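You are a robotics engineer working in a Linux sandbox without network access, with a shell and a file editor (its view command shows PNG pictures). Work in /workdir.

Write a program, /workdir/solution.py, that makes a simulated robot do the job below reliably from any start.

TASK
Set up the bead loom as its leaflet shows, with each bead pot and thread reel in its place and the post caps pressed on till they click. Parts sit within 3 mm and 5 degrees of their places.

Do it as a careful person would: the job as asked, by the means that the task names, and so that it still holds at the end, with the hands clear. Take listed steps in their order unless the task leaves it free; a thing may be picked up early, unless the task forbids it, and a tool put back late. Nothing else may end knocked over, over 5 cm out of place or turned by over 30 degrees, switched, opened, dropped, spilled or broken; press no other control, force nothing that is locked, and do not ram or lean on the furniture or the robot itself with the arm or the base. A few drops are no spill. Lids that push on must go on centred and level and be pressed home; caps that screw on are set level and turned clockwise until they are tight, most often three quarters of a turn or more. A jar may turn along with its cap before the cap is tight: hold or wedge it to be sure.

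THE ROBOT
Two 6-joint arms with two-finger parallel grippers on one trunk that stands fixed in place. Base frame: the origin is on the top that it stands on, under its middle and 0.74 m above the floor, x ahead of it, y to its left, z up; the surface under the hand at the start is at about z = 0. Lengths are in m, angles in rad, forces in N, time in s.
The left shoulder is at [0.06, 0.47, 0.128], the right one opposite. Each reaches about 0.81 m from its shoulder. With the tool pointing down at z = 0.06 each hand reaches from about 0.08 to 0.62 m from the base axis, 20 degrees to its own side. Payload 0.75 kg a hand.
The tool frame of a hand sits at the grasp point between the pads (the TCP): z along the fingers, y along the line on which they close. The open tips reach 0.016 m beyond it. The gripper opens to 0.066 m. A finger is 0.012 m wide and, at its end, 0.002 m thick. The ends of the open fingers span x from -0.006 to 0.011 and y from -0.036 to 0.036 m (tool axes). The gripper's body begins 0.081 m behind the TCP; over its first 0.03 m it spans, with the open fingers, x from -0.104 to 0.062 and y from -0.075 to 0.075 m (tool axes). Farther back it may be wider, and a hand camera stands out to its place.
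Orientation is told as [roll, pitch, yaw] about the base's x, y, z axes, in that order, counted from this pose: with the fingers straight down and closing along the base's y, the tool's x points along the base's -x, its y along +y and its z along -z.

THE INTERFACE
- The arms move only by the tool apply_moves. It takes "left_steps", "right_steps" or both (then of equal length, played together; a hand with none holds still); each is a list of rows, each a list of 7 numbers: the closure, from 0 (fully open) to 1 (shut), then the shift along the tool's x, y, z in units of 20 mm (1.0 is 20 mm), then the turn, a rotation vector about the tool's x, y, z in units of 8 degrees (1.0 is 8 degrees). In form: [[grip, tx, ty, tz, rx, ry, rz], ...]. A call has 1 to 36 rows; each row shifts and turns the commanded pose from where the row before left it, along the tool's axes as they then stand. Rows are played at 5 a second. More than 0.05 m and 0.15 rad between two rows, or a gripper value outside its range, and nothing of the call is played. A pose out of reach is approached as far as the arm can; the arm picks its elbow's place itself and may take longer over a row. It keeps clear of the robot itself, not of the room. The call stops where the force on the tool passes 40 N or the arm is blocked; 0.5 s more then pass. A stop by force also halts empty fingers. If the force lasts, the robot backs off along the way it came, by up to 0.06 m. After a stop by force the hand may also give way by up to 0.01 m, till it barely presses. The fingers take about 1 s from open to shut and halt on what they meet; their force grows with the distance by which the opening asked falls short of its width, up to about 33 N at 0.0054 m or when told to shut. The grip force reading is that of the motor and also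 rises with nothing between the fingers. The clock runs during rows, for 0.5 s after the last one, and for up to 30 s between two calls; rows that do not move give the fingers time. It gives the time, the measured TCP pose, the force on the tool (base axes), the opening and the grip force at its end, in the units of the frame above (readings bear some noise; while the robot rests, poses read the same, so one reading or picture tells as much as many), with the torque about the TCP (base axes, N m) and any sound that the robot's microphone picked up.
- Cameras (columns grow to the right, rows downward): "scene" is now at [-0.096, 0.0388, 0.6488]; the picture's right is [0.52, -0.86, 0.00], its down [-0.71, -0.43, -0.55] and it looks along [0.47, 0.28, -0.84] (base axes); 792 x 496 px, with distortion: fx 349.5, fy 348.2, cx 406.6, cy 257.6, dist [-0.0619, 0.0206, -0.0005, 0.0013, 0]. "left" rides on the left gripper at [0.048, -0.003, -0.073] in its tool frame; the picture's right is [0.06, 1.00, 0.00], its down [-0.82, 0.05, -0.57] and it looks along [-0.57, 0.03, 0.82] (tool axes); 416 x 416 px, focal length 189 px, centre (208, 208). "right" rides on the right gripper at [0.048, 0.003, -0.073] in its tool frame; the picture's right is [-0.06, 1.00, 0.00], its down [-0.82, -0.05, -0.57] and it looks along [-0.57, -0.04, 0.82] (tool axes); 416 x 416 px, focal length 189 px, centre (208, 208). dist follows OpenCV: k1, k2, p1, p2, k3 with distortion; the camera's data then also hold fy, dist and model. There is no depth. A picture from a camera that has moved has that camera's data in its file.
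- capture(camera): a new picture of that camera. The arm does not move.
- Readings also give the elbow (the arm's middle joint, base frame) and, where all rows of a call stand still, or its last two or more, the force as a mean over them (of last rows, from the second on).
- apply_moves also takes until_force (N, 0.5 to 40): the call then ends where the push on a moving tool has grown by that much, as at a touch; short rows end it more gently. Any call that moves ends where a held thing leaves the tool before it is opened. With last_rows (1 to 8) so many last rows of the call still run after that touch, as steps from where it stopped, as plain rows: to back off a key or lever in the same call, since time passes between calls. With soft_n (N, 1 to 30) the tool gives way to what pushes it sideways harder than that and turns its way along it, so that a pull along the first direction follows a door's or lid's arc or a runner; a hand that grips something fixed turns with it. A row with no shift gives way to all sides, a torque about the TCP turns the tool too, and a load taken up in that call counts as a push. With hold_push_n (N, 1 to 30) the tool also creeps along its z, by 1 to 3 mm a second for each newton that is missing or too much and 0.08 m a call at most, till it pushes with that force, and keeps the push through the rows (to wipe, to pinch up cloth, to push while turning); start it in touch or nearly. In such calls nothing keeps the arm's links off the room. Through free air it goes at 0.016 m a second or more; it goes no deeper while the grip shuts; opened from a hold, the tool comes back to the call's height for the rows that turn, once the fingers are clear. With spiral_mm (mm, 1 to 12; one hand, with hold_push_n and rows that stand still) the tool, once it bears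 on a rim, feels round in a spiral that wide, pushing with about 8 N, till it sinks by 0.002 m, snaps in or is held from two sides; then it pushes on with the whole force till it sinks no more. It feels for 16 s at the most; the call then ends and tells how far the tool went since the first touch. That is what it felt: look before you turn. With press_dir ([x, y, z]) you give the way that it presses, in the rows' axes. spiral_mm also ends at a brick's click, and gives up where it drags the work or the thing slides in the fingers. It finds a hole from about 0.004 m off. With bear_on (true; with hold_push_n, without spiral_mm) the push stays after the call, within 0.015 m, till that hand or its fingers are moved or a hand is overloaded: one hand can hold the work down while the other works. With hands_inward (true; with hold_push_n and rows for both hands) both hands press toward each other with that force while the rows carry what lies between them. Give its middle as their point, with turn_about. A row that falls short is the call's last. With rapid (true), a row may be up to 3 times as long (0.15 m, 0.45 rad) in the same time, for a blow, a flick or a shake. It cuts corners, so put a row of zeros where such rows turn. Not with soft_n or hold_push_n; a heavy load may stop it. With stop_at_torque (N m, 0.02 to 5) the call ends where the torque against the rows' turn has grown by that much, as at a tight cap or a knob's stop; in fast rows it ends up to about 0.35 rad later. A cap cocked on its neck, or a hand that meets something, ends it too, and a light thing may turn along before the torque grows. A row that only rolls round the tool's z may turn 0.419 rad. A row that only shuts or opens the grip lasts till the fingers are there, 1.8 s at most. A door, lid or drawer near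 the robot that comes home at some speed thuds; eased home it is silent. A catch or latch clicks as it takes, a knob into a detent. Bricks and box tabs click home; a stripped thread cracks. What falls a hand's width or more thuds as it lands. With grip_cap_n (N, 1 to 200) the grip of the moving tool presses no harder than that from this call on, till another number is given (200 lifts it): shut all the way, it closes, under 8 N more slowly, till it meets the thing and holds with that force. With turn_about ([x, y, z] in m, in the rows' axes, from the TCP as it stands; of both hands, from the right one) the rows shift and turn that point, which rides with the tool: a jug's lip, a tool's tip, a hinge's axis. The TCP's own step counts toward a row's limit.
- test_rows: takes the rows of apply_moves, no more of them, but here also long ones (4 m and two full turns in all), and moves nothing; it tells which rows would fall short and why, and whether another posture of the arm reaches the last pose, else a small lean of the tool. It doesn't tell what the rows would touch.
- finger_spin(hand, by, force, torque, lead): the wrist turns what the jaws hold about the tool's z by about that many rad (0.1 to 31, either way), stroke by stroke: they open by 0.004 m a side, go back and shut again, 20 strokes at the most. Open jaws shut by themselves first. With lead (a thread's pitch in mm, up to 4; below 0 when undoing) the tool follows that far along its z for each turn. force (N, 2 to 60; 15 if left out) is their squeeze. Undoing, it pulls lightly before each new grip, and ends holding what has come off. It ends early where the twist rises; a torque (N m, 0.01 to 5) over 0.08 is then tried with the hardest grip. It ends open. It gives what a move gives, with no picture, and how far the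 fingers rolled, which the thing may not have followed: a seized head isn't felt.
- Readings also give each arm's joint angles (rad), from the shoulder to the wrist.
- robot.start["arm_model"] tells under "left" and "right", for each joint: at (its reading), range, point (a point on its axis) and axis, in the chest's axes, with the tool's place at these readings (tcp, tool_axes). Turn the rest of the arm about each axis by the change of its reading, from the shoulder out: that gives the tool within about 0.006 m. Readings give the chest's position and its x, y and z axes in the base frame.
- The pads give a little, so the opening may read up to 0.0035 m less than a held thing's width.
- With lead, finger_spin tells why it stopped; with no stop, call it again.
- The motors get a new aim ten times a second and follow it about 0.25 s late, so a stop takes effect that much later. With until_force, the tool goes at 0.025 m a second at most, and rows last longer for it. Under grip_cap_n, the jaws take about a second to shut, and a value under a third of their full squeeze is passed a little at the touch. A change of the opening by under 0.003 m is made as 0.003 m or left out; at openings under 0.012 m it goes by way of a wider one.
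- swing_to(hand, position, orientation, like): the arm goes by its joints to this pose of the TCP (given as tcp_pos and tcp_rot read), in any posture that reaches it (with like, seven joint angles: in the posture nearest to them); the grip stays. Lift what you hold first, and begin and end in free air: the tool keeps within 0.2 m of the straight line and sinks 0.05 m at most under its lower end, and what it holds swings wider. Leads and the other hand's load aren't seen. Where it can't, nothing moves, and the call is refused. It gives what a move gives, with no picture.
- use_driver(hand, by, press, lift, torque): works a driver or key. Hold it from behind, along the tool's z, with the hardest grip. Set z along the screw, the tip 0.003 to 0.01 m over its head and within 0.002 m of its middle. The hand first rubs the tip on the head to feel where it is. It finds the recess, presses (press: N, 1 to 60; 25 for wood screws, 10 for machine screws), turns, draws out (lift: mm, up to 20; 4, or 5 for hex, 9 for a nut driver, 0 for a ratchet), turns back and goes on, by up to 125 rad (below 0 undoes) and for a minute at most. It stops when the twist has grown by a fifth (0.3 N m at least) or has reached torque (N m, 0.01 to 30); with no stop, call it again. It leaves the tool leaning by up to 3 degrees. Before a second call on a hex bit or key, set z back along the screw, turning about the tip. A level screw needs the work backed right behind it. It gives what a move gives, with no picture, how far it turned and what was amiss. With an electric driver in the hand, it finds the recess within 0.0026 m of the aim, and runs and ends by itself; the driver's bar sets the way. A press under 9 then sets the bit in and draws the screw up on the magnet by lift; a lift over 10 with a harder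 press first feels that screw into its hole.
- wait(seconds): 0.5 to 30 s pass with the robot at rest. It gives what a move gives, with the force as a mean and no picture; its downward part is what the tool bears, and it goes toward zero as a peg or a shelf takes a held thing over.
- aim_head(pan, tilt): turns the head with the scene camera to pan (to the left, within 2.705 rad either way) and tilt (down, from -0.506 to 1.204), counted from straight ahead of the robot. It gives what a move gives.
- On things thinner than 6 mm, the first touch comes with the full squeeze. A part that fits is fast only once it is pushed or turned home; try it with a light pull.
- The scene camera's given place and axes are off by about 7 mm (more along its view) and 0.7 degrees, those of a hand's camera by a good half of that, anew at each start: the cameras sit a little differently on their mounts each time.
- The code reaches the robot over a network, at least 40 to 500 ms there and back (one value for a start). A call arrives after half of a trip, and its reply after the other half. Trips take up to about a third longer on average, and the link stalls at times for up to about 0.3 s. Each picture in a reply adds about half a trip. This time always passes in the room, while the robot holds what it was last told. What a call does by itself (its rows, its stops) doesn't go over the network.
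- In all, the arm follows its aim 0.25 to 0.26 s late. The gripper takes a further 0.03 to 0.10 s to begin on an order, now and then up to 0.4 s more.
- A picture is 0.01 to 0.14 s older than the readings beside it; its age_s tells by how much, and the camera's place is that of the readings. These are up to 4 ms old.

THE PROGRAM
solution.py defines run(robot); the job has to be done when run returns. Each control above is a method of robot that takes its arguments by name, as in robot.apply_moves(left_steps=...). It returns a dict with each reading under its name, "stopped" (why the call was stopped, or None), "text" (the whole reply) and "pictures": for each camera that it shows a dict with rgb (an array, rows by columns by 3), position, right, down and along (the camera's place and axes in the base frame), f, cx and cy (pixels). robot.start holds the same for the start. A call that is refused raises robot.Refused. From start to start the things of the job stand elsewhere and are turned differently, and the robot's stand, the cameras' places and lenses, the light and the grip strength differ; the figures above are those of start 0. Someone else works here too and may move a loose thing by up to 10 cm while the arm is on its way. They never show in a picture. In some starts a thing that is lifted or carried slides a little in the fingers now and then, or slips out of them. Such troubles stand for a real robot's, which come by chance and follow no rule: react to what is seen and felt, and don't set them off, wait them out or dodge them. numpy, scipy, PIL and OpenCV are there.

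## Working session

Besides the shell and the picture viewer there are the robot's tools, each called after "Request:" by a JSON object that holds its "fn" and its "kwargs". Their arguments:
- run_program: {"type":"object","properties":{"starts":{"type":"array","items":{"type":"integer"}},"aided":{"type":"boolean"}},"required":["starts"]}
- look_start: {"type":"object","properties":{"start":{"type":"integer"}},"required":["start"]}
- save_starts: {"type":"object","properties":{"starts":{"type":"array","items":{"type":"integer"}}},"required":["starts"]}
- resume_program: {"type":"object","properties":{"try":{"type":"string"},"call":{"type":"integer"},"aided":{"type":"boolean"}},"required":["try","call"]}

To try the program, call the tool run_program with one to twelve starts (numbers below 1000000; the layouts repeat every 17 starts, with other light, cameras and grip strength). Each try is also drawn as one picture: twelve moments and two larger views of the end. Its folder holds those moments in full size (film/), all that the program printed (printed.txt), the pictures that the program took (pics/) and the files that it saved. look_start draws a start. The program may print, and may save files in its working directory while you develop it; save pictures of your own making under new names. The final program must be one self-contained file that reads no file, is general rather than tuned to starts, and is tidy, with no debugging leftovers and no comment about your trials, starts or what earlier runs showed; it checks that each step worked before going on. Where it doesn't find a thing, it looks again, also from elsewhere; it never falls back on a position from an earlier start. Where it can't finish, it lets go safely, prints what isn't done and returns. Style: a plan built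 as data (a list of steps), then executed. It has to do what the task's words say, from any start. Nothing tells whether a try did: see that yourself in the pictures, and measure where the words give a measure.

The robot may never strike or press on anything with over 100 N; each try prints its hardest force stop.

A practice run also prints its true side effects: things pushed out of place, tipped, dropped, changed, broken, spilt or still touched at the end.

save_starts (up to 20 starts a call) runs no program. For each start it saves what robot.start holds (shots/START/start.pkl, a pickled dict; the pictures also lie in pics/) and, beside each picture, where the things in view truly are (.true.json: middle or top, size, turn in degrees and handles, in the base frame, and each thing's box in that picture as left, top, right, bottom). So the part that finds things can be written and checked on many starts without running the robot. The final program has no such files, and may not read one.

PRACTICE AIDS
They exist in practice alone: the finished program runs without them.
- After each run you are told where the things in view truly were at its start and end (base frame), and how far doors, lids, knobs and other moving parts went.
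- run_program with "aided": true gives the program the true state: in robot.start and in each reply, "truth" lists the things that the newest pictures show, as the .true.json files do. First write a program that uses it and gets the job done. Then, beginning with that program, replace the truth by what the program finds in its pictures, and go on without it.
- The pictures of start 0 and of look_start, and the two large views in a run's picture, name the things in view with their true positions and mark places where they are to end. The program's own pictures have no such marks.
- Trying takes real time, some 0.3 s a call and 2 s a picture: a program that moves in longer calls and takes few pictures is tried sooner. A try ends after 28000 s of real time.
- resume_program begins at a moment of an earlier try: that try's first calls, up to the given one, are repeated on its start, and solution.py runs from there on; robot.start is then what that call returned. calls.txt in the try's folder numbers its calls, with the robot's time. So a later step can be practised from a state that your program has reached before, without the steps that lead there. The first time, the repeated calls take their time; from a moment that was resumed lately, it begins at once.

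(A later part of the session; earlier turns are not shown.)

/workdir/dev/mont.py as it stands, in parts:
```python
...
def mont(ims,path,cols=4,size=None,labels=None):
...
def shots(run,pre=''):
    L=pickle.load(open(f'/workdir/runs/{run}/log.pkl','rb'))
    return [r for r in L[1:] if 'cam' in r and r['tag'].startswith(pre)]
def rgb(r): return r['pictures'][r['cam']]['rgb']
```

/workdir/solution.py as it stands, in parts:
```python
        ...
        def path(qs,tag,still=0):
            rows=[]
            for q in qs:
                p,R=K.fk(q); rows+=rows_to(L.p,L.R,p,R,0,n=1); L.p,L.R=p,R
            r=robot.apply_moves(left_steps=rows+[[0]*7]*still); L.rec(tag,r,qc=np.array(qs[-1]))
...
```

```bash
cd /workdir; cat src/a_geometry.py src/b_shapes.py src/c_vision.py
```

```text
import itertools
from dataclasses import dataclass, field

import cv2
import numpy as np
from scipy.spatial.transform import Rotation

cv2.setNumThreads(1)

MM = 0.001
UP = np.array([0.0, 0.0, 1.0])


# ---------------------------------------------------------------- poses

def turn(vector):
    """Rotation matrix of a rotation vector."""
    return cv2.Rodrigues(np.asarray(vector, float))[0]


def turn_vector(matrix):
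    return Rotation.from_matrix(matrix).as_rotvec()


def frame(rotation=None, position=(0, 0, 0)):
    pose = np.eye(4)
    if rotation is not None:
        pose[:3, :3] = rotation
    pose[:3, 3] = position
    return pose


def upright(x, y, z=0.0, yaw=0.0):
    return frame(turn([0, 0, yaw]), (x, y, z))


def inverse(pose):
    return frame(pose[:3, :3].T, -pose[:3, :3].T @ pose[:3, 3])


def carry(pose, points):
    return np.asarray(points) @ pose[:3, :3].T + pose[:3, 3]


def shifted(pose, shift):
    return frame(pose[:3, :3], pose[:3, 3] + shift)


def nudged(pose, step):
    """The pose shifted by step[:3] and turned about its origin by step[3:], both in the outer axes."""
    return frame(turn(step[3:]) @ pose[:3, :3], pose[:3, 3] + step[:3])


def difference(pose, other):
    """The step that nudges `other` into `pose`."""
    return np.r_[pose[:3, 3] - other[:3, 3], turn_vector(pose[:3, :3] @ other[:3, :3].T)]


def yaw_of(pose):
    return np.arctan2(pose[1, 0], pose[0, 0])


def lean_of(pose):
    return np.arccos(np.clip(pose[2, 2], -1, 1))


def wrapped(angle, period=2 * np.pi):
    return (angle + period / 2) % period - period / 2


def length(vector):
    return float(np.linalg.norm(vector))


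# ---------------------------------------------------------------- solids

class Prism:
    """A convex outline drawn out along z (sizes in mm), with convex hollows cut out of it."""

    def __init__(self, outline, bottom, top, paint=None, place=None, hollows=(), top_outline=None):
        outline = np.asarray(outline, float)
        above = outline if top_outline is None else np.asarray(top_outline, float)
        n = len(outline)
        corners = np.vstack([np.c_[outline, np.full(n, bottom)], np.c_[above, np.full(n, top)]]) * MM
        if place is not None:
            corners = carry(place, corners)
        this, after = np.arange(n), (np.arange(n) + 1) % n
        axis = np.cross(corners[1] - corners[0], corners[2] - corners[1])
        normals = np.vstack([np.cross(corners[after] - corners[this], corners[this + n] - corners[this]), -axis, axis])
        self.normals = normals / np.linalg.norm(normals, axis=1)[:, None]
        self.offsets = (self.normals * corners[np.r_[this, 0, n]]).sum(1)
        self.ends = np.vstack([np.c_[this, after], np.c_[this + n, after + n], np.c_[after, after + n]])
        self.faces = np.vstack([np.c_[this, np.full(n, n)], np.c_[this, np.full(n, n + 1)], np.c_[this, after]])
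        self.smooth = np.r_[np.zeros(2 * n, bool), np.full(n, n > 8)]
        self.corners, self.paint, self.hollows = corners, paint, hollows
        self.middle = corners.mean(0)
        self.radius = np.linalg.norm(corners - self.middle, axis=1).max()

    def _span(self, origin, rays):
        slope = rays @ self.normals.T
        slope[np.abs(slope) < 1e-12] = 1e-12
        reach = (self.offsets - self.normals @ origin) / slope
        entry, leave = np.where(slope < 0, reach, -np.inf), np.where(slope > 0, reach, np.inf)
        return entry.max(1), leave.min(1), entry.argmax(1), leave.argmin(1)

    def cast(self, origin, rays):
        """How far each unit ray goes before it meets the prism, and the normal there."""
        near, far, face, _ = self._span(origin, rays)
        normal = self.normals[face]
        for hollow in self.hollows:
            start, end, _, wall = hollow._span(origin, rays)
            inside = (start <= near + 1e-6) & (near < end)
            near = np.where(inside, end + 2e-6, near)
            normal[inside] = -hollow.normals[wall[inside]]
        return np.where((near < far) & (near > 0), near, np.inf), normal

    def edges(self, eye):
        """End points of the edges that may show from `eye`."""
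        found = []
        for prism in (self, *self.hollows):
            facing = (prism.normals @ eye > prism.offsets)[prism.faces]
            shows = facing.any(1) if prism is self else np.ones(len(facing), bool)
            shows &= ~prism.smooth | (facing[:, 0] != facing[:, 1])
            found.append(prism.corners[prism.ends[shows]])
        return np.vstack(found)

    def depth_outside(self, points):
        """A lower bound of each point's distance from the prism; below zero inside it."""
        return (points @ self.normals.T - self.offsets).max(1)


def oblong(width, depth, x=0.0, y=0.0):
    return np.array([[-1, -1], [1, -1], [1, 1], [-1, 1]]) * [width / 2, depth / 2] + [x, y]


def disc(diameter, x=0.0, y=0.0, sides=28):
    angle = np.arange(sides) * 2 * np.pi / sides
    return np.c_[np.cos(angle), np.sin(angle)] * diameter / 2 + [x, y]


# ---------------------------------------------------------------- the kit

PAINTS = {
    "table": (160, 128, 98), "pine": (208, 186, 142), "cherry": (118, 62, 42), "walnut": (66, 50, 45),
    "steel": (135, 132, 128), "barrel": (160, 92, 58), "lid": (205, 205, 205), "red": (165, 48, 52),
    "white": (185, 185, 185), "blue": (50, 75, 165), "yellow": (175, 135, 28), "black": (34, 34, 36),
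    "finger": (30, 30, 30), "pin": (140, 126, 100),
}
ALONG_Y = frame(turn([-np.pi / 2, 0, 0]))
BOTH = (-1, 1)


def loom_solids(d):
    top = d["top"]
    solids = [Prism(oblong(d["length"], d["width"]), 0, top, "pine")]
    for a, b in itertools.product(BOTH, BOTH):
        solids.append(Prism(oblong(d["stud"], d["stud"], a * d["stud_x"], b * d["stud_y"]), top, top + d["stud_h"], "cherry"))
        solids.append(Prism(disc(d["peg"], a * d["peg_x"], b * d["peg_y"], 14), top, top + d["peg_h"], "cherry"))
    for a in BOTH:
        solids.append(Prism(disc(d["pin"], a * d["pin_x"], d["pin_y"], 12), top, top + d["pin_h"], "pin"))
    for a in (-1, 0, 1):
        at = (a * d["ring_x"], d["ring_y"])
        solids.append(Prism(disc(d["ring_o"], *at), top, top + d["ring_h"], "walnut",
                            hollows=[Prism(disc(d["ring_i"], *at), top, top + d["ring_h"])]))
    return solids


LOOM_D = dict(top=20, length=333.7, width=134, stud=11, stud_x=145, stud_y=46, stud_h=12.2, peg=7.3, peg_x=102, peg_y=30, peg_h=11.7,
              pin=5.3, pin_x=35, pin_y=36.1, pin_h=26.7, ring_x=56, ring_y=-25.8, ring_o=44.7, ring_i=37.7, ring_h=5.9)


# ---------------------------------------------------------------- pictures

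TO_TONES = np.array([[0.3, 0.5, 0.2], [1, -1, 0], [0, 1, -1]], np.float32)   # brightness, redness, yellowness
TONE_SPREAD = np.array([0.30, 0.07, 0.11])
DARK_FLOOR = 12.0
PAINT_NAMES = list(PAINTS)
PAINT_TONES = np.log(np.array([PAINTS[name] for name in PAINT_NAMES]) + DARK_FLOOR) @ TO_TONES.T


class View:
    """A picture with its camera's pose (x right, y down, z along) and the steps in tone at each pixel."""

    def __init__(self, picture, pose=None):
        self.rgb = np.asarray(picture["rgb"])
        self.size = np.array(self.rgb.shape[1::-1])
        self.focal = np.array([picture["f"], picture.get("fy", picture["f"])])
        self.centre = np.array([picture["cx"], picture["cy"]]) - 0.5
        self.dist = np.asarray(picture["dist"], float) if picture.get("dist") is not None else None
        axes = Rotation.from_matrix(np.c_[picture["right"], picture["down"], picture["along"]]).as_matrix()
        self.told_pose = frame(axes, picture["position"])
        self.pose = self.told_pose if pose is None else pose
        self.hidden = np.zeros(self.rgb.shape[:2], np.uint8)
        self._steps = {}

    def steps(self, blur):
        """Gradients along x and y, scaled so that an edge gives its full step in log tone."""
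        if blur not in self._steps:
            image = self.rgb.astype(np.float32)
            sharp = cv2.GaussianBlur(image, (0, 0), blur)
            scale = 2.5 * np.hypot(blur, 0.9) / (cv2.GaussianBlur(image, (0, 0), 2.0 + blur) + DARK_FLOOR)
            self._steps[blur] = [cv2.transform(cv2.Scharr(sharp, cv2.CV_32F, *way, scale=1 / 32) * scale.astype(np.float32),
                                               TO_TONES) for way in ((1, 0), (0, 1))]
        return self._steps[blur]

    def pixels(self, local):
        """Pixels of points that are given in the camera's axes."""
        flat = local[..., :2] / np.maximum(local[..., 2:], 1e-3)
        if self.dist is not None:
            k1, k2, p1, p2, _ = self.dist
            x, y = flat[..., 0], flat[..., 1]
            r2 = np.minimum(x * x + y * y, 4.0)
            gain = 1 + k1 * r2 + k2 * r2 * r2
            flat = np.stack([x * gain + 2 * p1 * x * y + p2 * (r2 + 2 * x * x),
                             y * gain + p1 * (r2 + 2 * y * y) + 2 * p2 * x * y], -1)
        return flat * self.focal + self.centre

    def project(self, points):
        return self.pixels(carry(inverse(self.pose), points))

    def rays(self, pixels):
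        pixels = np.asarray(pixels, float).reshape(-1, 2)
        local = np.c_[(pixels - self.centre) / self.focal, np.ones(len(pixels))]
        if self.dist is not None:
            for _ in range(6):
                local[:, :2] += (pixels - self.pixels(local)) / self.focal
        return local @ self.pose[:3, :3].T / np.linalg.norm(local, axis=1)[:, None]

    def on_level(self, pixels, z):
        rays, eye = self.rays(pixels), self.pose[:3, 3]
        return eye + rays * ((z - eye[2]) / np.minimum(rays[:, 2], -1e-3))[:, None]

    def shows(self, pixels, border=3):
        inside = ((pixels > border) & (pixels < self.size - 1 - border)).all(-1)
        column, row = np.moveaxis(np.clip(np.rint(pixels), 0, self.size - 1).astype(int), -1, 0)
        return inside & (self.hidden[row, column] == 0)


@dataclass(eq=False)
class Body:
    solids: list
    pose: np.ndarray


def cast_rays(view, rays, bodies):
    """For each ray: how far it goes, and the normal, the paint and the number of the body that it meets."""
    eye = view.pose[:3, 3]
    down = rays[:, 2] < -1e-3
    reach = np.where(down, -eye[2] / np.where(down, rays[:, 2], -1), 9.0) + 0.004
    normal = np.tile(UP, (len(rays), 1))
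    paint, owner = np.full(len(rays), PAINT_NAMES.index("table")), np.full(len(rays), -1)
    for number, body in enumerate(bodies):
        origin, local = carry(inverse(body.pose), eye), rays @ body.pose[:3, :3]
        for solid in body.solids:
            towards = solid.middle - origin
            near = np.flatnonzero(towards @ towards - (local @ towards) ** 2 < solid.radius ** 2)
            if len(near):
                distance, face = solid.cast(origin, local[near])
                first = distance < reach[near]
                near = near[first]
                reach[near], normal[near] = distance[first], face[first] @ body.pose[:3, :3].T
                paint[near], owner[near] = PAINT_NAMES.index(solid.paint), number
    return reach, normal, paint, owner


class Outline:
    """Points on the edges of some bodies that a view should show, with the step in tone to expect at each."""

    def __init__(self, view, bodies, others=(), spacing=3.0):
        points, normals, owners = [], [], []
        for number, body in enumerate(bodies):
            to_camera = inverse(view.pose) @ body.pose
            eye = inverse(to_camera)[:3, 3]
            ends = np.vstack([solid.edges(eye) for solid in body.solids])
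            local = carry(to_camera, ends)
            depth = np.maximum(local[:, :, 2].mean(1), 0.04)
            span = np.minimum(np.linalg.norm(np.diff(view.pixels(local), axis=1)[:, 0], axis=1),
                              2 * view.focal[0] * np.linalg.norm(ends[:, 1] - ends[:, 0], axis=1) / depth)
            count = np.diff(np.floor(np.r_[0, np.cumsum(span)] / spacing)).astype(int)
            edge = np.repeat(np.arange(len(ends)), count)
            share = (np.arange(len(edge)) - np.repeat(np.cumsum(count) - count, count) + 0.5) / count[edge]
            along = ends[edge, 1] - ends[edge, 0]
            spots = ends[edge, 0] + share[:, None] * along
            local = carry(to_camera, spots)
            pixels = view.pixels(local)
            way = view.pixels(carry(to_camera, spots + 1e-3 * along)) - pixels
            keep = (local[:, 2] > 0.02) & view.shows(pixels)
            points.append(spots[keep])
            normals.append(way[keep, ::-1] * [1, -1] / np.linalg.norm(way[keep], axis=1)[:, None])
            owners.append(np.full(keep.sum(), number))
        self.view, self.bodies = view, bodies
        self.points, self.normals, self.owners = np.vstack(points), np.vstack(normals), np.concatenate(owners)
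        self._keep_visible([*bodies, *others])

    def _keep_visible(self, scene):
        view, n = self.view, len(self.points)
        pixels = self.pixels(view.pose, [body.pose for body in self.bodies])
        world = self.in_frame(np.eye(4), [body.pose for body in self.bodies])
        distance = np.linalg.norm(world - view.pose[:3, 3], axis=1)
        offsets = np.array([-0.12, 0.12, -1.6, 1.6])[:, None, None]
        reach, normal, paint, owner = cast_rays(view, view.rays(pixels + offsets * self.normals), scene)
        reach, normal, paint, owner = reach.reshape(4, n), normal.reshape(4, n, 3), paint.reshape(4, n), owner.reshape(4, n)
        slack = 0.0012 + 0.006 * distance
        here = (np.abs(reach[:2] - distance) < slack) & (owner[:2] == self.owners)
        covered = (reach[:2] < distance - slack).any(0)
        step = PAINT_TONES[paint[1]] - PAINT_TONES[paint[0]]
        contrast = np.linalg.norm(step / TONE_SPREAD, axis=1)
        self.plain = contrast < 0.8
        folded = ((normal[0] * normal[1]).sum(1) < 0.7) | ~here.all(0)
        clear = (paint[2:] == paint[:2]).all(0)
        self.strength = np.where(self.plain, 0.35, np.clip(contrast / 3, 0.35, 1)) * np.where(clear, 1, 0.4)
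        self.detector = np.where(self.plain[:, None], [1 / 0.3, 0, 0],
                                 step / TONE_SPREAD ** 2 / np.maximum(contrast, 0.1)[:, None] ** 2)
        self.paints = paint[:2].T
        self.select(here.any(0) & ~covered & (~self.plain | (folded & clear)))

    def select(self, keep):
        for name in ("points", "normals", "owners", "plain", "strength", "detector", "paints"):
            setattr(self, name, getattr(self, name)[keep])

    def in_frame(self, outer, poses):
        local = np.empty_like(self.points)
        back = inverse(outer)
        for number, pose in enumerate(poses):
            mine = self.owners == number
            local[mine] = carry(back @ pose, self.points[mine])
        return local

    def pixels(self, camera, poses):
        return self.view.pixels(self.in_frame(camera, poses))

    def response(self, pixels, blur):
        """How much the picture at pixels[i, j] looks like edge point i; about 1 for a full match."""
        grid = pixels.astype(np.float32)
        along_x, along_y = (cv2.remap(steps, grid, None, cv2.INTER_LINEAR) for steps in self.view.steps(blur))
        value = (np.einsum("ijk,ik->ij", along_x, (self.detector * self.normals[:, :1]).astype(np.float32))
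                 + np.einsum("ijk,ik->ij", along_y, (self.detector * self.normals[:, 1:]).astype(np.float32)))
        return np.where(self.plain[:, None], np.abs(value), value)

    def match(self, pixels, reach):
        """Each point's offset along its normal to the likeliest edge nearby, and how good that edge is."""
        offsets = np.arange(-np.ceil(2 * reach) - 1, np.ceil(2 * reach) + 1.5) / 2
        profile = self.response(pixels[:, None] + offsets[:, None] * self.normals[:, None], 0.6)
        left, middle, right = profile[:, :-2], profile[:, 1:-1], profile[:, 2:]
        peak = (middle >= left) & (middle > right) & (middle > 0.15)
        merit = np.where(peak, np.minimum(middle, 1.0) * np.exp(-0.5 * (offsets[1:-1] / (0.8 * reach)) ** 2), 0)
        best = (np.arange(len(pixels)), merit.argmax(1))
        bend = np.minimum(left[best] - 2 * middle[best] + right[best], -1e-6)
        offset = offsets[1:-1][best[1]] + 0.25 * (left[best] - right[best]) / bend
        quality = np.where(peak[best], np.clip(middle[best] / 0.5, 0, 1), 0)
        return np.where(quality > 0, offset, 0), quality


@dataclass
class Fit:
    values: np.ndarray      # the fitted unknowns
    spread: np.ndarray      # their covariance
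    support: np.ndarray     # for each body, the share of its outline that the picture bears out
    seen: np.ndarray        # for each body, how much outline is in view


def place_all(view, bodies, model, values):
    view.pose, poses = model(values)
    for body, pose in zip(bodies, poses):
        body.pose = pose


def search(view, bodies, others, model, trials, blur, spacing=4.0):
    """Scores rows of trial values, all near the first one, by how well the bodies' outlines meet edges."""
    place_all(view, bodies, model, trials[0])
    outline = Outline(view, bodies, others, spacing)
    if len(outline.points) < 6:
        return np.zeros(len(trials))
    start = outline.in_frame(*model(trials[0]))
    moves = trials - trials[0]
    local = np.repeat(start[:, None].astype(np.float32), len(trials), 1)
    for k in np.flatnonzero(np.abs(moves).max(0) > 0):
        step = np.eye(trials.shape[1])[k] * 1e-4
        slope = (outline.in_frame(*model(trials[0] + step)) - start) / 1e-4
        local += slope[:, None].astype(np.float32) * moves[None, :, k, None].astype(np.float32)
    value = np.clip(outline.response(view.pixels(local), blur), -0.2, 0.7) / 0.7
    return outline.strength @ value / outline.strength.sum()


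def refine(view, bodies, others, model, values, prior, reaches=(5, 3, 2, 1.5), mean=None, spacing=2.5):
    """Fits the unknowns of `model` (values -> camera pose, body poses) to the edges; `prior` is their covariance."""
    values = np.array(values, float)
    mean = np.zeros(len(values)) if mean is None else mean
    firmness = np.linalg.inv(np.diag(np.square(prior)) if np.ndim(prior) == 1 else prior)
    system = firmness
    for reach in reaches:
        place_all(view, bodies, model, values)
        outline = Outline(view, bodies, others, spacing)
        if len(outline.points) < 4:
            return Fit(values, np.linalg.inv(firmness), np.zeros(len(bodies)), np.zeros(len(bodies)))
        pixels = outline.pixels(*model(values))
        offset, quality = outline.match(pixels, reach)
        slope = np.stack([((outline.pixels(*model(values + step)) - pixels) * outline.normals).sum(1) / 1e-5
                          for step in np.eye(len(values)) * 1e-5], 1)
        change = np.zeros(len(values))
        for scale in (reach, reach / 2, reach / 3, reach / 3):
            weight = outline.strength * quality / (1 + ((offset - slope @ change) / scale) ** 2) ** 2
            system = firmness + slope.T * weight @ slope
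            change = np.linalg.solve(system, slope.T * weight @ offset - firmness @ (values - mean))
        values += change
    place_all(view, bodies, model, values)
    borne = outline.strength * quality * (np.abs(offset - slope @ change) < 1.0)
    seen = np.bincount(outline.owners, outline.strength, len(bodies))
    return Fit(values, np.linalg.inv(system), np.bincount(outline.owners, borne, len(bodies)) / np.maximum(seen, 1e-6),
               seen * spacing)


def lattice(start, **axes):
    """Trial values: `start`, then a grid about it; axes are given as v<index>=(half width, step)."""
    start = np.asarray(start, float)
    ticks = [np.arange(-round(half / step), round(half / step) + 1) * step for half, step in axes.values()]
    grid = np.zeros((int(np.prod([len(t) for t in ticks])), len(start)))
    grid[:, [int(name[1:]) for name in axes]] = np.stack(np.meshgrid(*ticks), -1).reshape(len(grid), -1)
    return np.vstack([start, start + grid])
```

```bash
cd /workdir; cat dev/load.py dev/mont.py dev/shapefit.py dev/basic.py dev/kin.py; cat solution.py
```

```text
import glob, sys, pickle, time
sys.path.insert(0,'/workdir/dev')
from mont import *
for _f in sorted(glob.glob('/workdir/src/[a-z]_*.py')):
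    exec(compile(open(_f).read(),_f,'exec'))
np.set_printoptions(precision=2,suppress=True,linewidth=200)
def draw(view,bodies,others=(),zoom=2,crop=None,match=2):
    im=cv2.resize(view.rgb,None,fx=zoom,fy=zoom,interpolation=cv2.INTER_CUBIC)
    o=Outline(view,bodies,others,3.0/zoom*1.5)
    if len(o.points):
        px=o.pixels(view.pose,[b.pose for b in bodies]); off,q=o.match(px,match)
        for p,f,k in zip(px,off,q):
            cv2.circle(im,tuple(np.rint(((p+0.5)*zoom-0.5)*4).astype(int).tolist()),3,(0,255,0) if k>0.3 and abs(f)<1 else (255,0,255),-1,cv2.LINE_AA,2)
    if crop is not None:
        x0,y0,x1,y1=[int(max(0,c*zoom)) for c in crop]; im=im[y0:y1,x0:x1]
    return im
def truth_pose(t): return upright(*t['centre'][:2],t['foot_top_z'][0],np.radians(t['yaw']))
import cv2,pickle,numpy as np
def mont(ims,path,cols=4,size=None,labels=None):
    ims=[np.ascontiguousarray(i[:,:,::-1]) for i in ims]
    if size: ims=[cv2.resize(i,(size,int(size*i.shape[0]/i.shape[1])),interpolation=cv2.INTER_CUBIC if size>i.shape[1] else cv2.INTER_AREA) for i in ims]
    h=max(i.shape[0] for i in ims);w=max(i.shape[1] for i in ims)
    ims=[np.pad(i,((0,h-i.shape[0]),(0,w-i.shape[1]),(0,0))) for i in ims]
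    if labels:
        for i,l in zip(ims,labels): cv2.putText(i,str(l),(3,14),0,0.45,(255,255,0),1,cv2.LINE_AA)
    while len(ims)%cols: ims.append(ims[0]*0)
    cv2.imwrite(path,np.vstack([np.hstack(ims[i:i+cols]) for i in range(0,len(ims),cols)]))
def shots(run,pre=''):
    L=pickle.load(open(f'/workdir/runs/{run}/log.pkl','rb'))
    return [r for r in L[1:] if 'cam' in r and r['tag'].startswith(pre)]
def rgb(r): return r['pictures'][r['cam']]['rgb']
def all_ends(solids):
    return np.vstack([p.corners[p.ends] for s in solids for p in (s,*s.hollows)])
def shapefit(make,dims,free,items,reaches=(4,3,2,2,1.5,1.5),sig=3.0,verbose=True):
    """items: dicts view, bodies (first gets the shape), others, model, x, prior"""
    dims=dict(dims); d0=np.array([dims[k] for k in free],float)
    for reach in reaches:
        solids=make(dims); E=all_ends(solids)
        dE=[(all_ends(make({**dims,k:dims[k]+0.01}))-E)/0.01 for k in free]
        n=len(free); H=np.eye(n)/sig**2; g=-(np.array([dims[k] for k in free])-d0)/sig**2; sup=[]
        for it in items:
            v=it['view']
            mine=it.get('mine',[0])
            for m in mine: it['bodies'][m].solids=solids
            f=refine(v,it['bodies'],it.get('others',[]),it['model'],it['x'],it['prior'],(reach,)); it['x']=f.values; sup.append(f.support[0]); it['fit']=f
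            o=Outline(v,it['bodies'],it.get('others',[]),2.5)
            if len(o.points)<5: continue
            x=it['x'];model=it['model']; px=o.pixels(*model(x)); off,q=o.match(px,reach)
            Jx=np.stack([((o.pixels(*model(x+s))-px)*o.normals).sum(1)/1e-5 for s in np.eye(len(x))*1e-5],1)
            a=E[:,0];b=E[:,1]-E[:,0]; t=np.clip(((o.points[:,None]-a)*b).sum(2)/(b*b).sum(1),0,1)
            k=np.linalg.norm(a+t[...,None]*b-o.points[:,None],axis=2).argmin(1); t=t[np.arange(len(k)),k][:,None]
            P0=o.points.copy(); Jd=[]; ok=np.isin(o.owners,mine)
            for D in dE:
                o.points=P0+0.01*(D[k,0]*(1-t)+D[k,1]*t)*ok[:,None]; Jd.append(((o.pixels(*model(x))-px)*o.normals).sum(1)/0.01)
            Jd=np.array(Jd).T; w=o.strength*q/(1+(off/(reach/2))**2)**2
            F=np.diag(1/np.square(it['prior'])); A=F+Jx.T*w@Jx; B=Jx.T*w@Jd; gx=Jx.T*w@off-F@x
            H+=Jd.T*w@Jd-B.T@np.linalg.solve(A,B); g+=Jd.T*w@off-B.T@np.linalg.solve(A,gx)
        step=np.linalg.solve(H,g)
        for k,s in zip(free,step): dims[k]+=s
    sd=np.sqrt(np.diag(np.linalg.inv(H)))
    if verbose: print('support %.2f'%np.mean(sup),' '.join('%s=%.2f(%.2f)'%(k,dims[k],s) for k,s in zip(free,sd)))
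    for it in items:
        for m in it.get('mine',[0]): it['bodies'][m].solids=make(dims)
    return dims
import time, pickle
import numpy as np
from scipy.spatial.transform import Rotation as Rot
R0=np.diag([-1.,1,-1])
def rz(a): return Rot.from_euler('z',a).as_matrix()
def pose(r,h):
    return np.array(r[h+'_tcp_pos']), Rot.from_euler('xyz',r[h+'_tcp_rot']).as_matrix()@R0
def rpy(R): return Rot.from_matrix(R@R0.T).as_euler('xyz')
def rows_to(p0,Ra,p1,Rb,g,step=0.03,n=None):
    rv=Rot.from_matrix(Ra.T@Rb).as_rotvec()
    n=n or int(max(1,np.ceil(np.linalg.norm(p1-p0)/step),np.ceil(np.linalg.norm(rv)/0.13)))
    rows=[];R=Ra
    for i in range(n):
        d=R.T@(p1-p0)/n
        rows.append([g,*(d/0.02),*(rv/n/np.radians(8))]); R=R@Rot.from_rotvec(rv/n).as_matrix()
    return [[float(x) for x in r] for r in rows]
class Arm:
    def __init__(s,robot,h,log):
        s.robot=robot;s.h=h;s.log=log;s.r=robot.start;s.p,s.R=pose(s.r,h);s.g=0
    def rec(s,tag,r,**k):
        s.r=r; d={a:b for a,b in r.items() if a not in('text',)}; d.update(tag=tag,hand=s.h,cmd_p=s.p.copy(),cmd_R=s.R.copy(),**k); s.log.append(d); return r
    def swing(s,p,R):
        r=s.robot.swing_to(hand=s.h,position=[float(x) for x in p],orientation=[float(x) for x in rpy(R)]); s.p=np.array(p,float);s.R=R; return s.rec('swing',r)
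    def go(s,p,R=None,step=0.03,still=0,tag='go',**k):
        R=s.R if R is None else R; p=np.array(p,float)
        rows=rows_to(s.p,s.R,p,R,s.g,step)+[[s.g,0,0,0,0,0,0]]*still
        s.p=p;s.R=R
        while rows:
            r=s.robot.apply_moves(**{s.h+'_steps':rows[:36]},**k); rows=rows[36:]
        if r['stopped']: print('stopped',r['stopped'])
        return s.rec(tag,r)
    def grip(s,g,**k):
        s.g=g; return s.rec('grip',s.robot.apply_moves(**{s.h+'_steps':[[g,0,0,0,0,0,0]]*2},**k))
    def wait(s,t=0.5): return s.rec('wait',s.robot.wait(seconds=t))
    def shot(s,cam=None,tag='shot'):
        c=s.robot.capture(camera=cam or s.h); d={a:b for a,b in s.r.items() if a not in('text',)}; d.update(tag=tag,hand=s.h,cam=cam or s.h,pictures=c['pictures'],truth=c.get('truth'),cmd_p=s.p.copy(),cmd_R=s.R.copy()); s.log.append(d); return c
import numpy as np
from scipy.spatial.transform import Rotation as Rot
J=[0,1,3,4,5,6]
class Kin:
    def __init__(s,start,h):
        m=start['arm_model'][h]
        s.q0=np.array(m['at'])[J]; s.pt=np.array(m['point'])[J]+[0,0,0.128]; s.ax=np.array(m['axis'])[J]; s.ax/=np.linalg.norm(s.ax,axis=1)[:,None]
        s.tcp=np.array(m['tcp'])+[0,0,0.128]; s.R=Rot.from_matrix(np.array(m['tool_axes']).T).as_matrix(); s.rng=np.array(m['range'])[J]
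    def fk(s,q,jac=False):
        R=np.eye(3);t=np.zeros(3);P=[];A=[]
        for i in range(6):
            P.append(R@s.pt[i]+t);A.append(R@s.ax[i])
            Ri=Rot.from_rotvec(s.ax[i]*(q[i]-s.q0[i])).as_matrix()
            t=R@(s.pt[i]-Ri@s.pt[i])+t; R=R@Ri
        p=R@s.tcp+t
        if jac: return p,R@s.R,np.vstack([np.cross(A,p-np.array(P)).T,np.array(A).T]),np.array(P)
        return p,R@s.R
    def ik(s,p,R,q):
        q=np.array(q,float)
        for i in range(30):
            a,B,Jm,_=s.fk(q,True); e=np.r_[p-a,Rot.from_matrix(R@B.T).as_rotvec()]
            if np.abs(e).max()<1e-7: break
            q+=np.linalg.solve(Jm.T@Jm+1e-8*np.eye(6),Jm.T@e)
        return q
import sys; sys.path.insert(0,'/workdir/dev')
from basic import *
from kin import *
def run(robot):
    log=[robot.start]; T=robot.start['truth']; rng=np.random.default_rng(0)
    L=Arm(robot,'left',log);Rr=Arm(robot,'right',log)
    try:
        Rr.swing([0.25,-0.3,0.2],rz(0.6)@R0)
        L.swing([0.28,0.2,0.15],rz(-0.9)@R0)
        K=Kin(robot.start,'left')
        def path(qs,tag,still=0):
            rows=[]
            for q in qs:
                p,R=K.fk(q); rows+=rows_to(L.p,L.R,p,R,0,n=1); L.p,L.R=p,R
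            r=robot.apply_moves(left_steps=rows+[[0]*7]*still); L.rec(tag,r,qc=np.array(qs[-1]))
        L.go([0.27,0.12,0.10],still=3)
        q0=K.ik(L.p,L.R,np.array(L.r['left_joint angles'])[J]); q=q0.copy()
        st=np.array([2,5,4,2,2,2])*1e-3
        for s in []:
            q=q+s*st; path([q],'stair')
        L.wait(2); L.wait(2)
        amp=np.array([12,30,20,10,-12,12])*1e-3
        for k in range(6):
            path([q0+rng.uniform(-1,1,6)*0.04*np.array([1,0.6,0.6,1,1,1])],'away')
            n=8 if k<3 else 6
            path([q0+amp*(-1)**i*(1-i/n) for i in range(n) for _ in range(1 if k<3 else 2)]+[q0],'dither',1)
        for k in range(5):
            L.go(np.array([0.27,0.12,0.14])+rng.uniform(-0.02,0.02,3)); L.go([0.27,0.12,0.13])
            L.go([0.27,0.12,0.11],step=0.005,tag='desc'); L.go([0.27,0.12,0.10],step=0.0025,tag='desc'); L.go([0.27,0.12,0.09],step=0.0025,tag='desc'); L.wait(0.5)
        L.go([0.25,0.25,0.2])
        for A,sg in((L,1),(Rr,-1)):
            sh=np.array([0.06,0.47*sg])
            for g in (0,0.35,0.7,1):
                A.grip(g); A.wait(0.5); A.shot(tag='finger')
            A.grip(0)
            for t in T:
                c=np.array(t['centre']);c[2]=0; d=c[:2]-sh; rad=np.arctan2(d[1],d[0])
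                if t['name']=='loom base' or np.linalg.norm(d)>0.53 or abs(rad)>1.25 or c[0]>0.46 or c[1]*sg<(0.02 if sg>0 else -0.02) or np.linalg.norm(d)<0.2: continue
                for dy,z in((0.9,0.115),(-0.7,0.10 if t['size'][2]>0.05 else 0.085)):
                    A.go(c+[0,0,z],rz(rad+dy)@R0,still=3); A.shot(tag='part '+t['name'])
                A.go(c+[0,0,0.13])
            A.go([0.25,0.4*sg,0.2],R0)
    finally:
        pickle.dump(log,open('log.pkl','wb'))
```

View /workdir/start0/pics/000_scene.png

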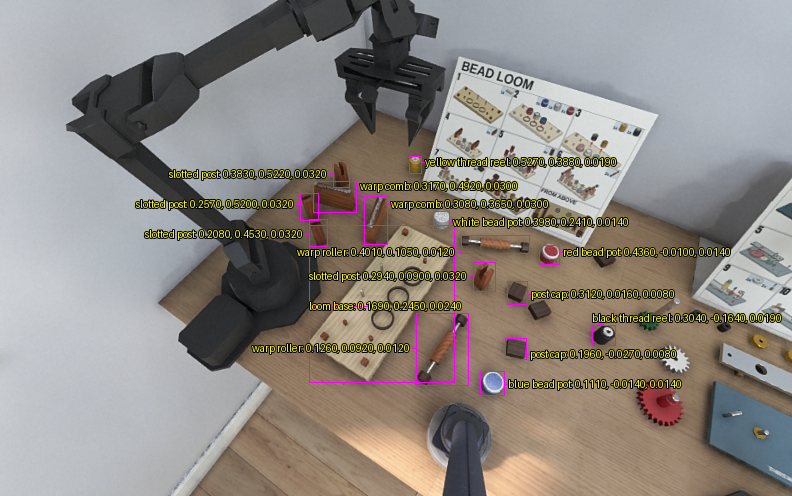

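```bash
cd /workdir; cat dev/t3.py; cat > /tmp/v.py <<'E'
import sys; sys.path.insert(0,'/workdir/dev')
from load import *
for run in ('008_start4','008_start10','008_start13'):
    S=shots(run,'part'); print(run,[(i,r['hand'][0],r['tag'][5:9]) for i,r in enumerate(S)])
S=shots('008_start10','part')
mont([rgb(r) for r in S[::2][:12]],'/workdir/tmp/a.png',4,labels=[r['tag'] for r in S[::2]])
print(S[0]['truth'][:2])
E
python3 /tmp/v.py
```

```text
exec(open('/workdir/dev/load.py').read())
from kin import *
import basic
from scipy.optimize import least_squares
res=pickle.load(open('/workdir/tmp/basefits2.pkl','rb'))
ims=[]
for run in ('004_start2','004_start5','004_start11'):
    L=pickle.load(open(f'/workdir/runs/{run}/log.pkl','rb')); K=Kin(L[0],'left')
    D=[]
    for a,r,pose,P in res:
        if a!=run: continue
        v=View(r['pictures']['left'],pose); v.hidden=cv2.dilate(cv2.morphologyEx(((v.rgb.max(2)<75)&(np.arange(416)[:,None]>150)).astype(np.uint8),cv2.MORPH_OPEN,np.ones((9,9),np.uint8)),np.ones((9,9),np.uint8))
        b=[Body(loom_solids(LOOM_D),P)]
        f=refine(v,b,[],lambda x:(nudged(pose,x),[P]),np.zeros(6),[0.02]*3+[0.1]*3,(4,3,2,1.5))
        if len(D) in(1,14) and run=='004_start5': ims.append(draw(v,b))
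        p,R=basic.pose(r,'left'); q=K.ik(p,R,np.array(r['left_joint angles'])[J]); qc=K.ik(r['cmd_p'],r['cmd_R'],q)
        D.append((q,inverse(frame(R,p))@v.told_pose,v.pose,f.spread,qc,P,f.support[0]))
    M=frame(Rotation.from_matrix([d[1][:3,:3] for d in D]).mean().as_matrix(),np.mean([d[1][:3,3] for d in D],0))
    def dev(x):
        out=[]
        for i,(q,_,C,S,qc,P,s) in enumerate(D):
            p,R=K.fk(q+x[9:15]); T=frame(R,p)@nudged(M,x[:6]); P2=nudged(P,np.r_[x[6:8],0,0,0,x[8]])
            out.append(difference(C@inverse(M),P@inverse(P2)@T@inverse(M)))
        return np.array(out)
    s=least_squares(lambda x:np.r_[(dev(x)/([0.001]*3+[0.004]*3)).ravel(),x[:3]/0.004,x[3:6]/0.007,x[6:8]/0.0004,x[8]/0.005,x[9:15]/0.04],np.zeros(15),loss='soft_l1',x_scale=0.001); x=s.x*1000
    print('mount',x[:6],'base',x[6:9],'off',x[9:15])
    if run!='004_start2':
      for d,e in zip(D,dev(s.x)): print((e*1000).round(1),'sd',(np.sqrt(np.diag(d[3]))[3:]*1000).round(1),'q',d[0],'%.2f'%d[-1])
mont(ims,'/workdir/tmp/a.png',2,700)
008_start4 [(0, 'l', 'slot'), (1, 'l', 'slot'), (2, 'l', 'warp'), (3, 'l', 'warp'), (4, 'l', 'warp'), (5, 'l', 'warp'), (6, 'l', 'yell'), (7, 'l', 'yell'), (8, 'r', 'red '), (9, 'r', 'red '), (10, 'r', 'whit'), (11, 'r', 'whit'), (12, 'r', 'post'), (13, 'r', 'post')]
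008_start10 [(0, 'l', 'slot'), (1, 'l', 'slot'), (2, 'l', 'slot'), (3, 'l', 'slot'), (4, 'l', 'warp'), (5, 'l', 'warp'), (6, 'l', 'warp'), (7, 'l', 'warp'), (8, 'l', 'warp'), (9, 'l', 'warp'), (10, 'r', 'whit'), (11, 'r', 'whit'), (12, 'r', 'blac'), (13, 'r', 'blac'), (14, 'r', 'post'), (15, 'r', 'post')]
008_start13 [(0, 'l', 'slot'), (1, 'l', 'slot'), (2, 'l', 'warp'), (3, 'l', 'warp'), (4, 'l', 'warp'), (5, 'l', 'warp'), (6, 'l', 'warp'), (7, 'l', 'warp'), (8, 'r', 'whit'), (9, 'r', 'whit'), (10, 'r', 'blue'), (11, 'r', 'blue'), (12, 'r', 'post'), (13, 'r', 'post'), (14, 'r', 'post'), (15, 'r', 'post')]
[{'name': 'loom base', 'centre': [0.267, 0.113, 0.024], 'size': [0.335, 0.135, 0.047], 'yaw': -90.0, 'tilt': 0, 'foot_top_z': [0.0, 0.047]}, {'name': 'slotted post', 'centre': [0.305, 0.389, 0.032], 'size': [0.026, 0.022, 0.064], 'yaw': -150.0, 'tilt': 0, 'foot_top_z': [0.0, 0.064]}]
```

View /workdir/tmp/a.png

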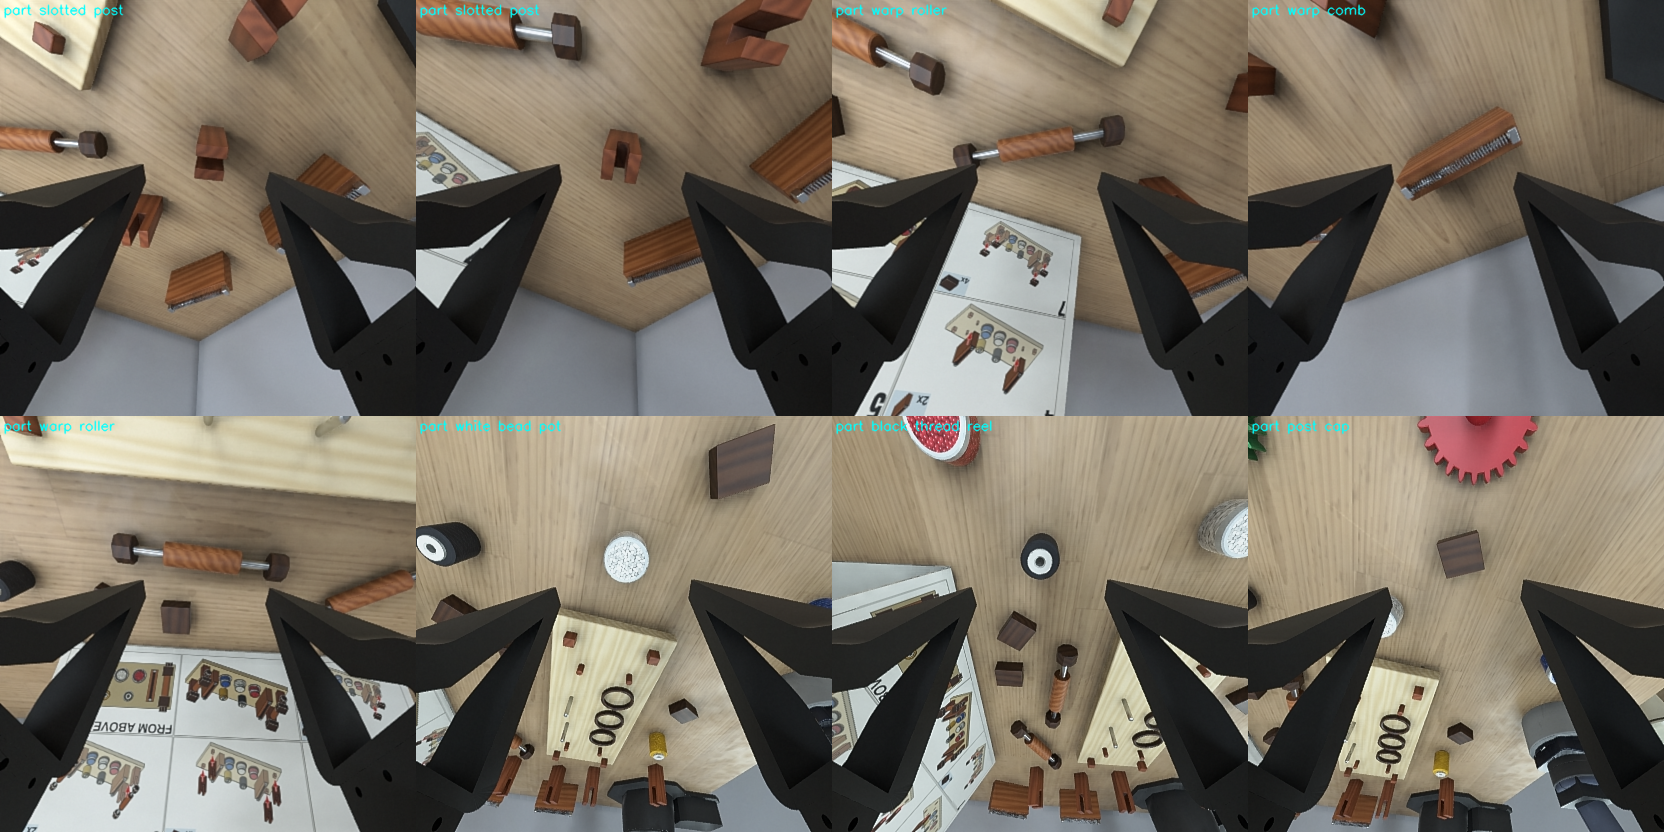

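```bash
cd /workdir; cat > /tmp/v.py <<'E'
import sys; sys.path.insert(0,'/workdir/dev')
from load import *
S=shots('008_start10','part')
ims=[]
for i in (1,3,5,7,9,11,13,15):
    ims.append(rgb(S[i])[60:220,128:288])
S=shots('008_start13','part')
for i in (1,3,7,11):
    ims.append(rgb(S[i])[60:220,128:288])
mont(ims,'/workdir/tmp/a.png',4,440)
E
python3 /tmp/v.py
```

```text
(no output)
```

View /workdir/tmp/a.png

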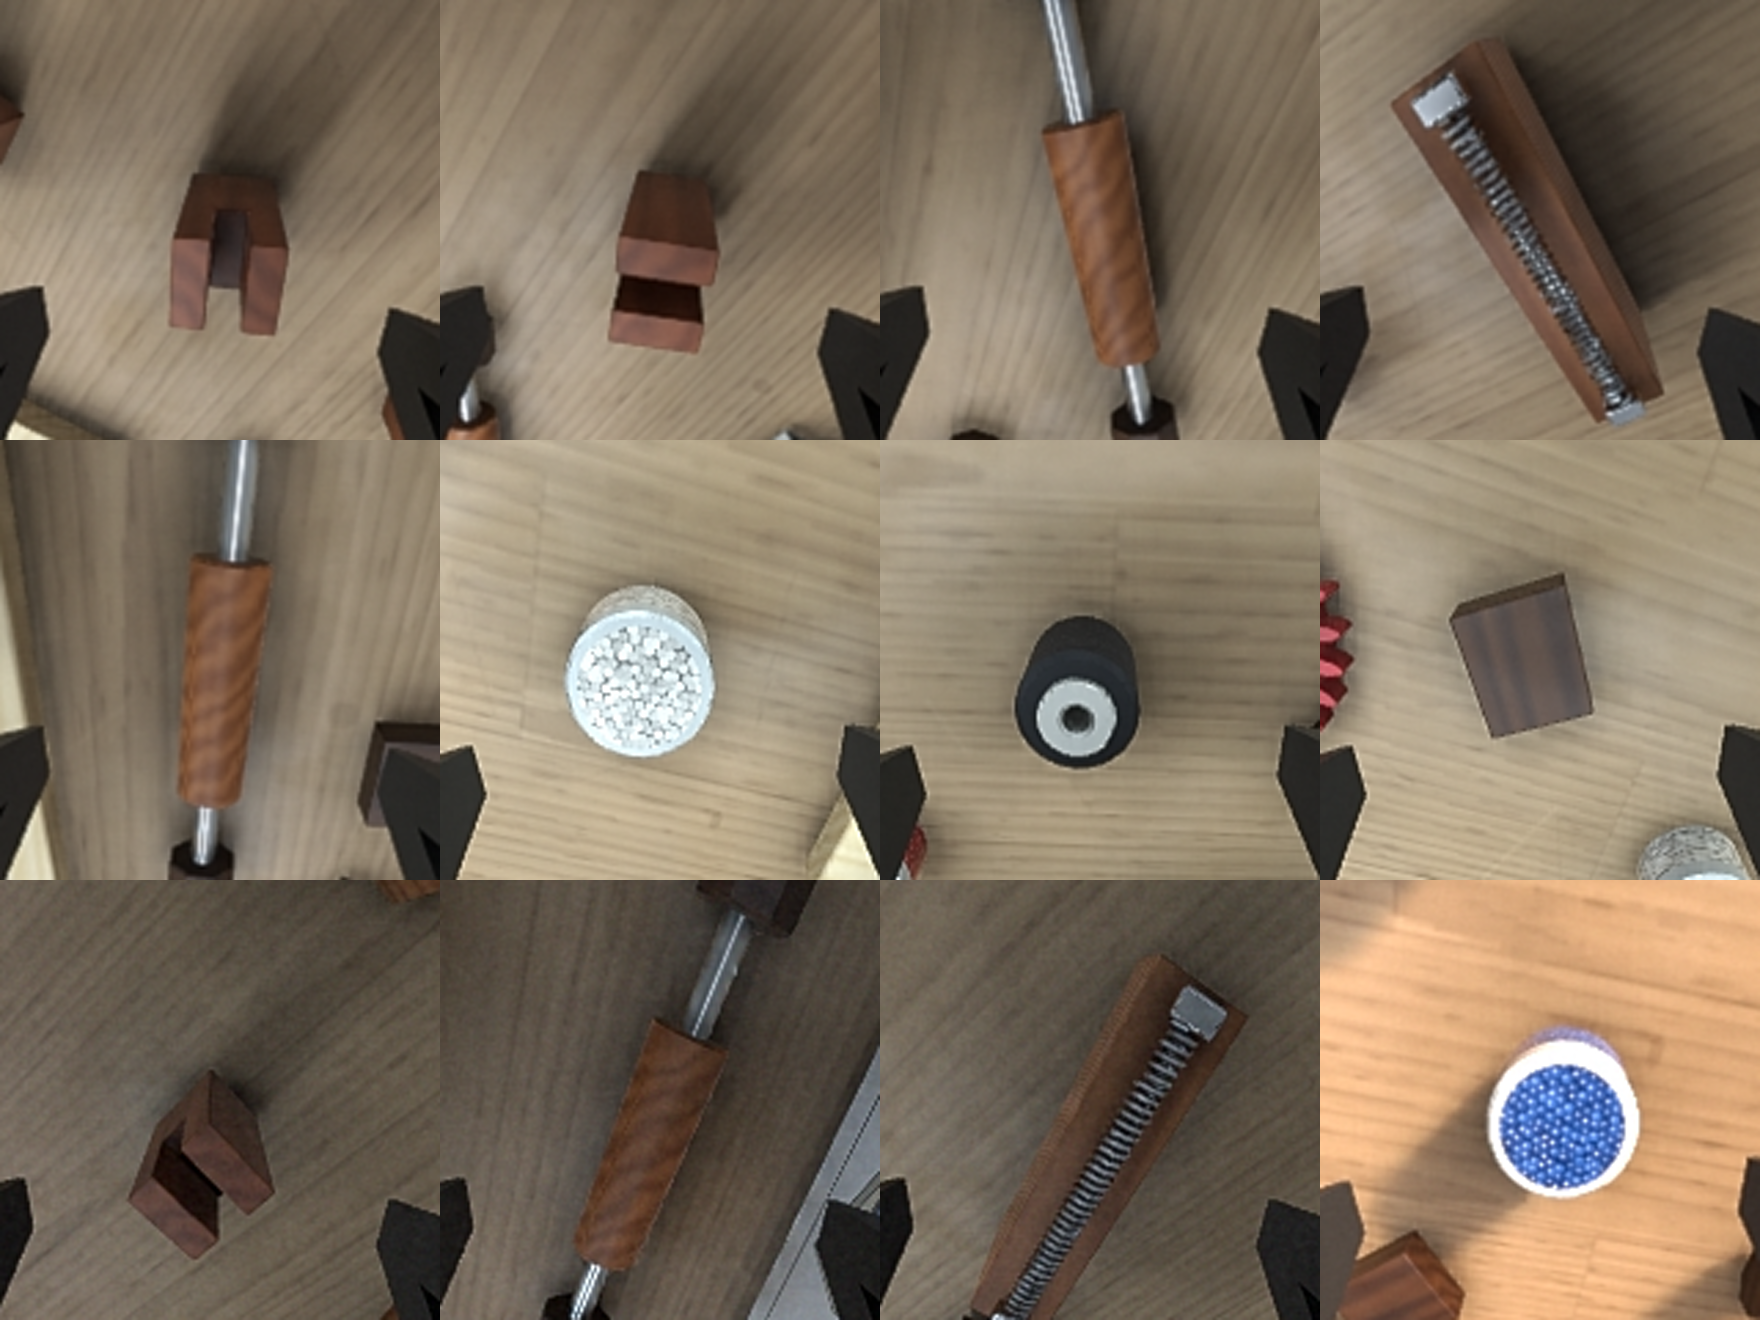

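```bash
cd /workdir; cat > /tmp/v.py <<'E'
import sys; sys.path.insert(0,'/workdir/dev')
from load import *
S=shots('008_start10','finger')
ims=[]
for r in S[4:8]:
    im=rgb(r).astype(float); im=(255*(im/255)**0.5).astype(np.uint8)
    im=cv2.resize(im[140:],None,fx=2,fy=2,interpolation=cv2.INTER_CUBIC)
    for x in range(0,416,50): cv2.line(im,(2*x,0),(2*x,8),(255,0,0)); cv2.putText(im,str(x),(2*x,20),0,0.4,(255,0,0))
    for y in range(150,416,50): cv2.line(im,(0,2*(y-140)),(8,2*(y-140)),(255,0,0)); cv2.putText(im,str(y),(10,2*(y-140)),0,0.4,(255,0,0))
    ims.append(im); print(r['right_width'])
mont(ims,'/workdir/tmp/a.png',2)
E
python3 /tmp/v.py
```

```text
0.066
0.043
0.02
0.0
```

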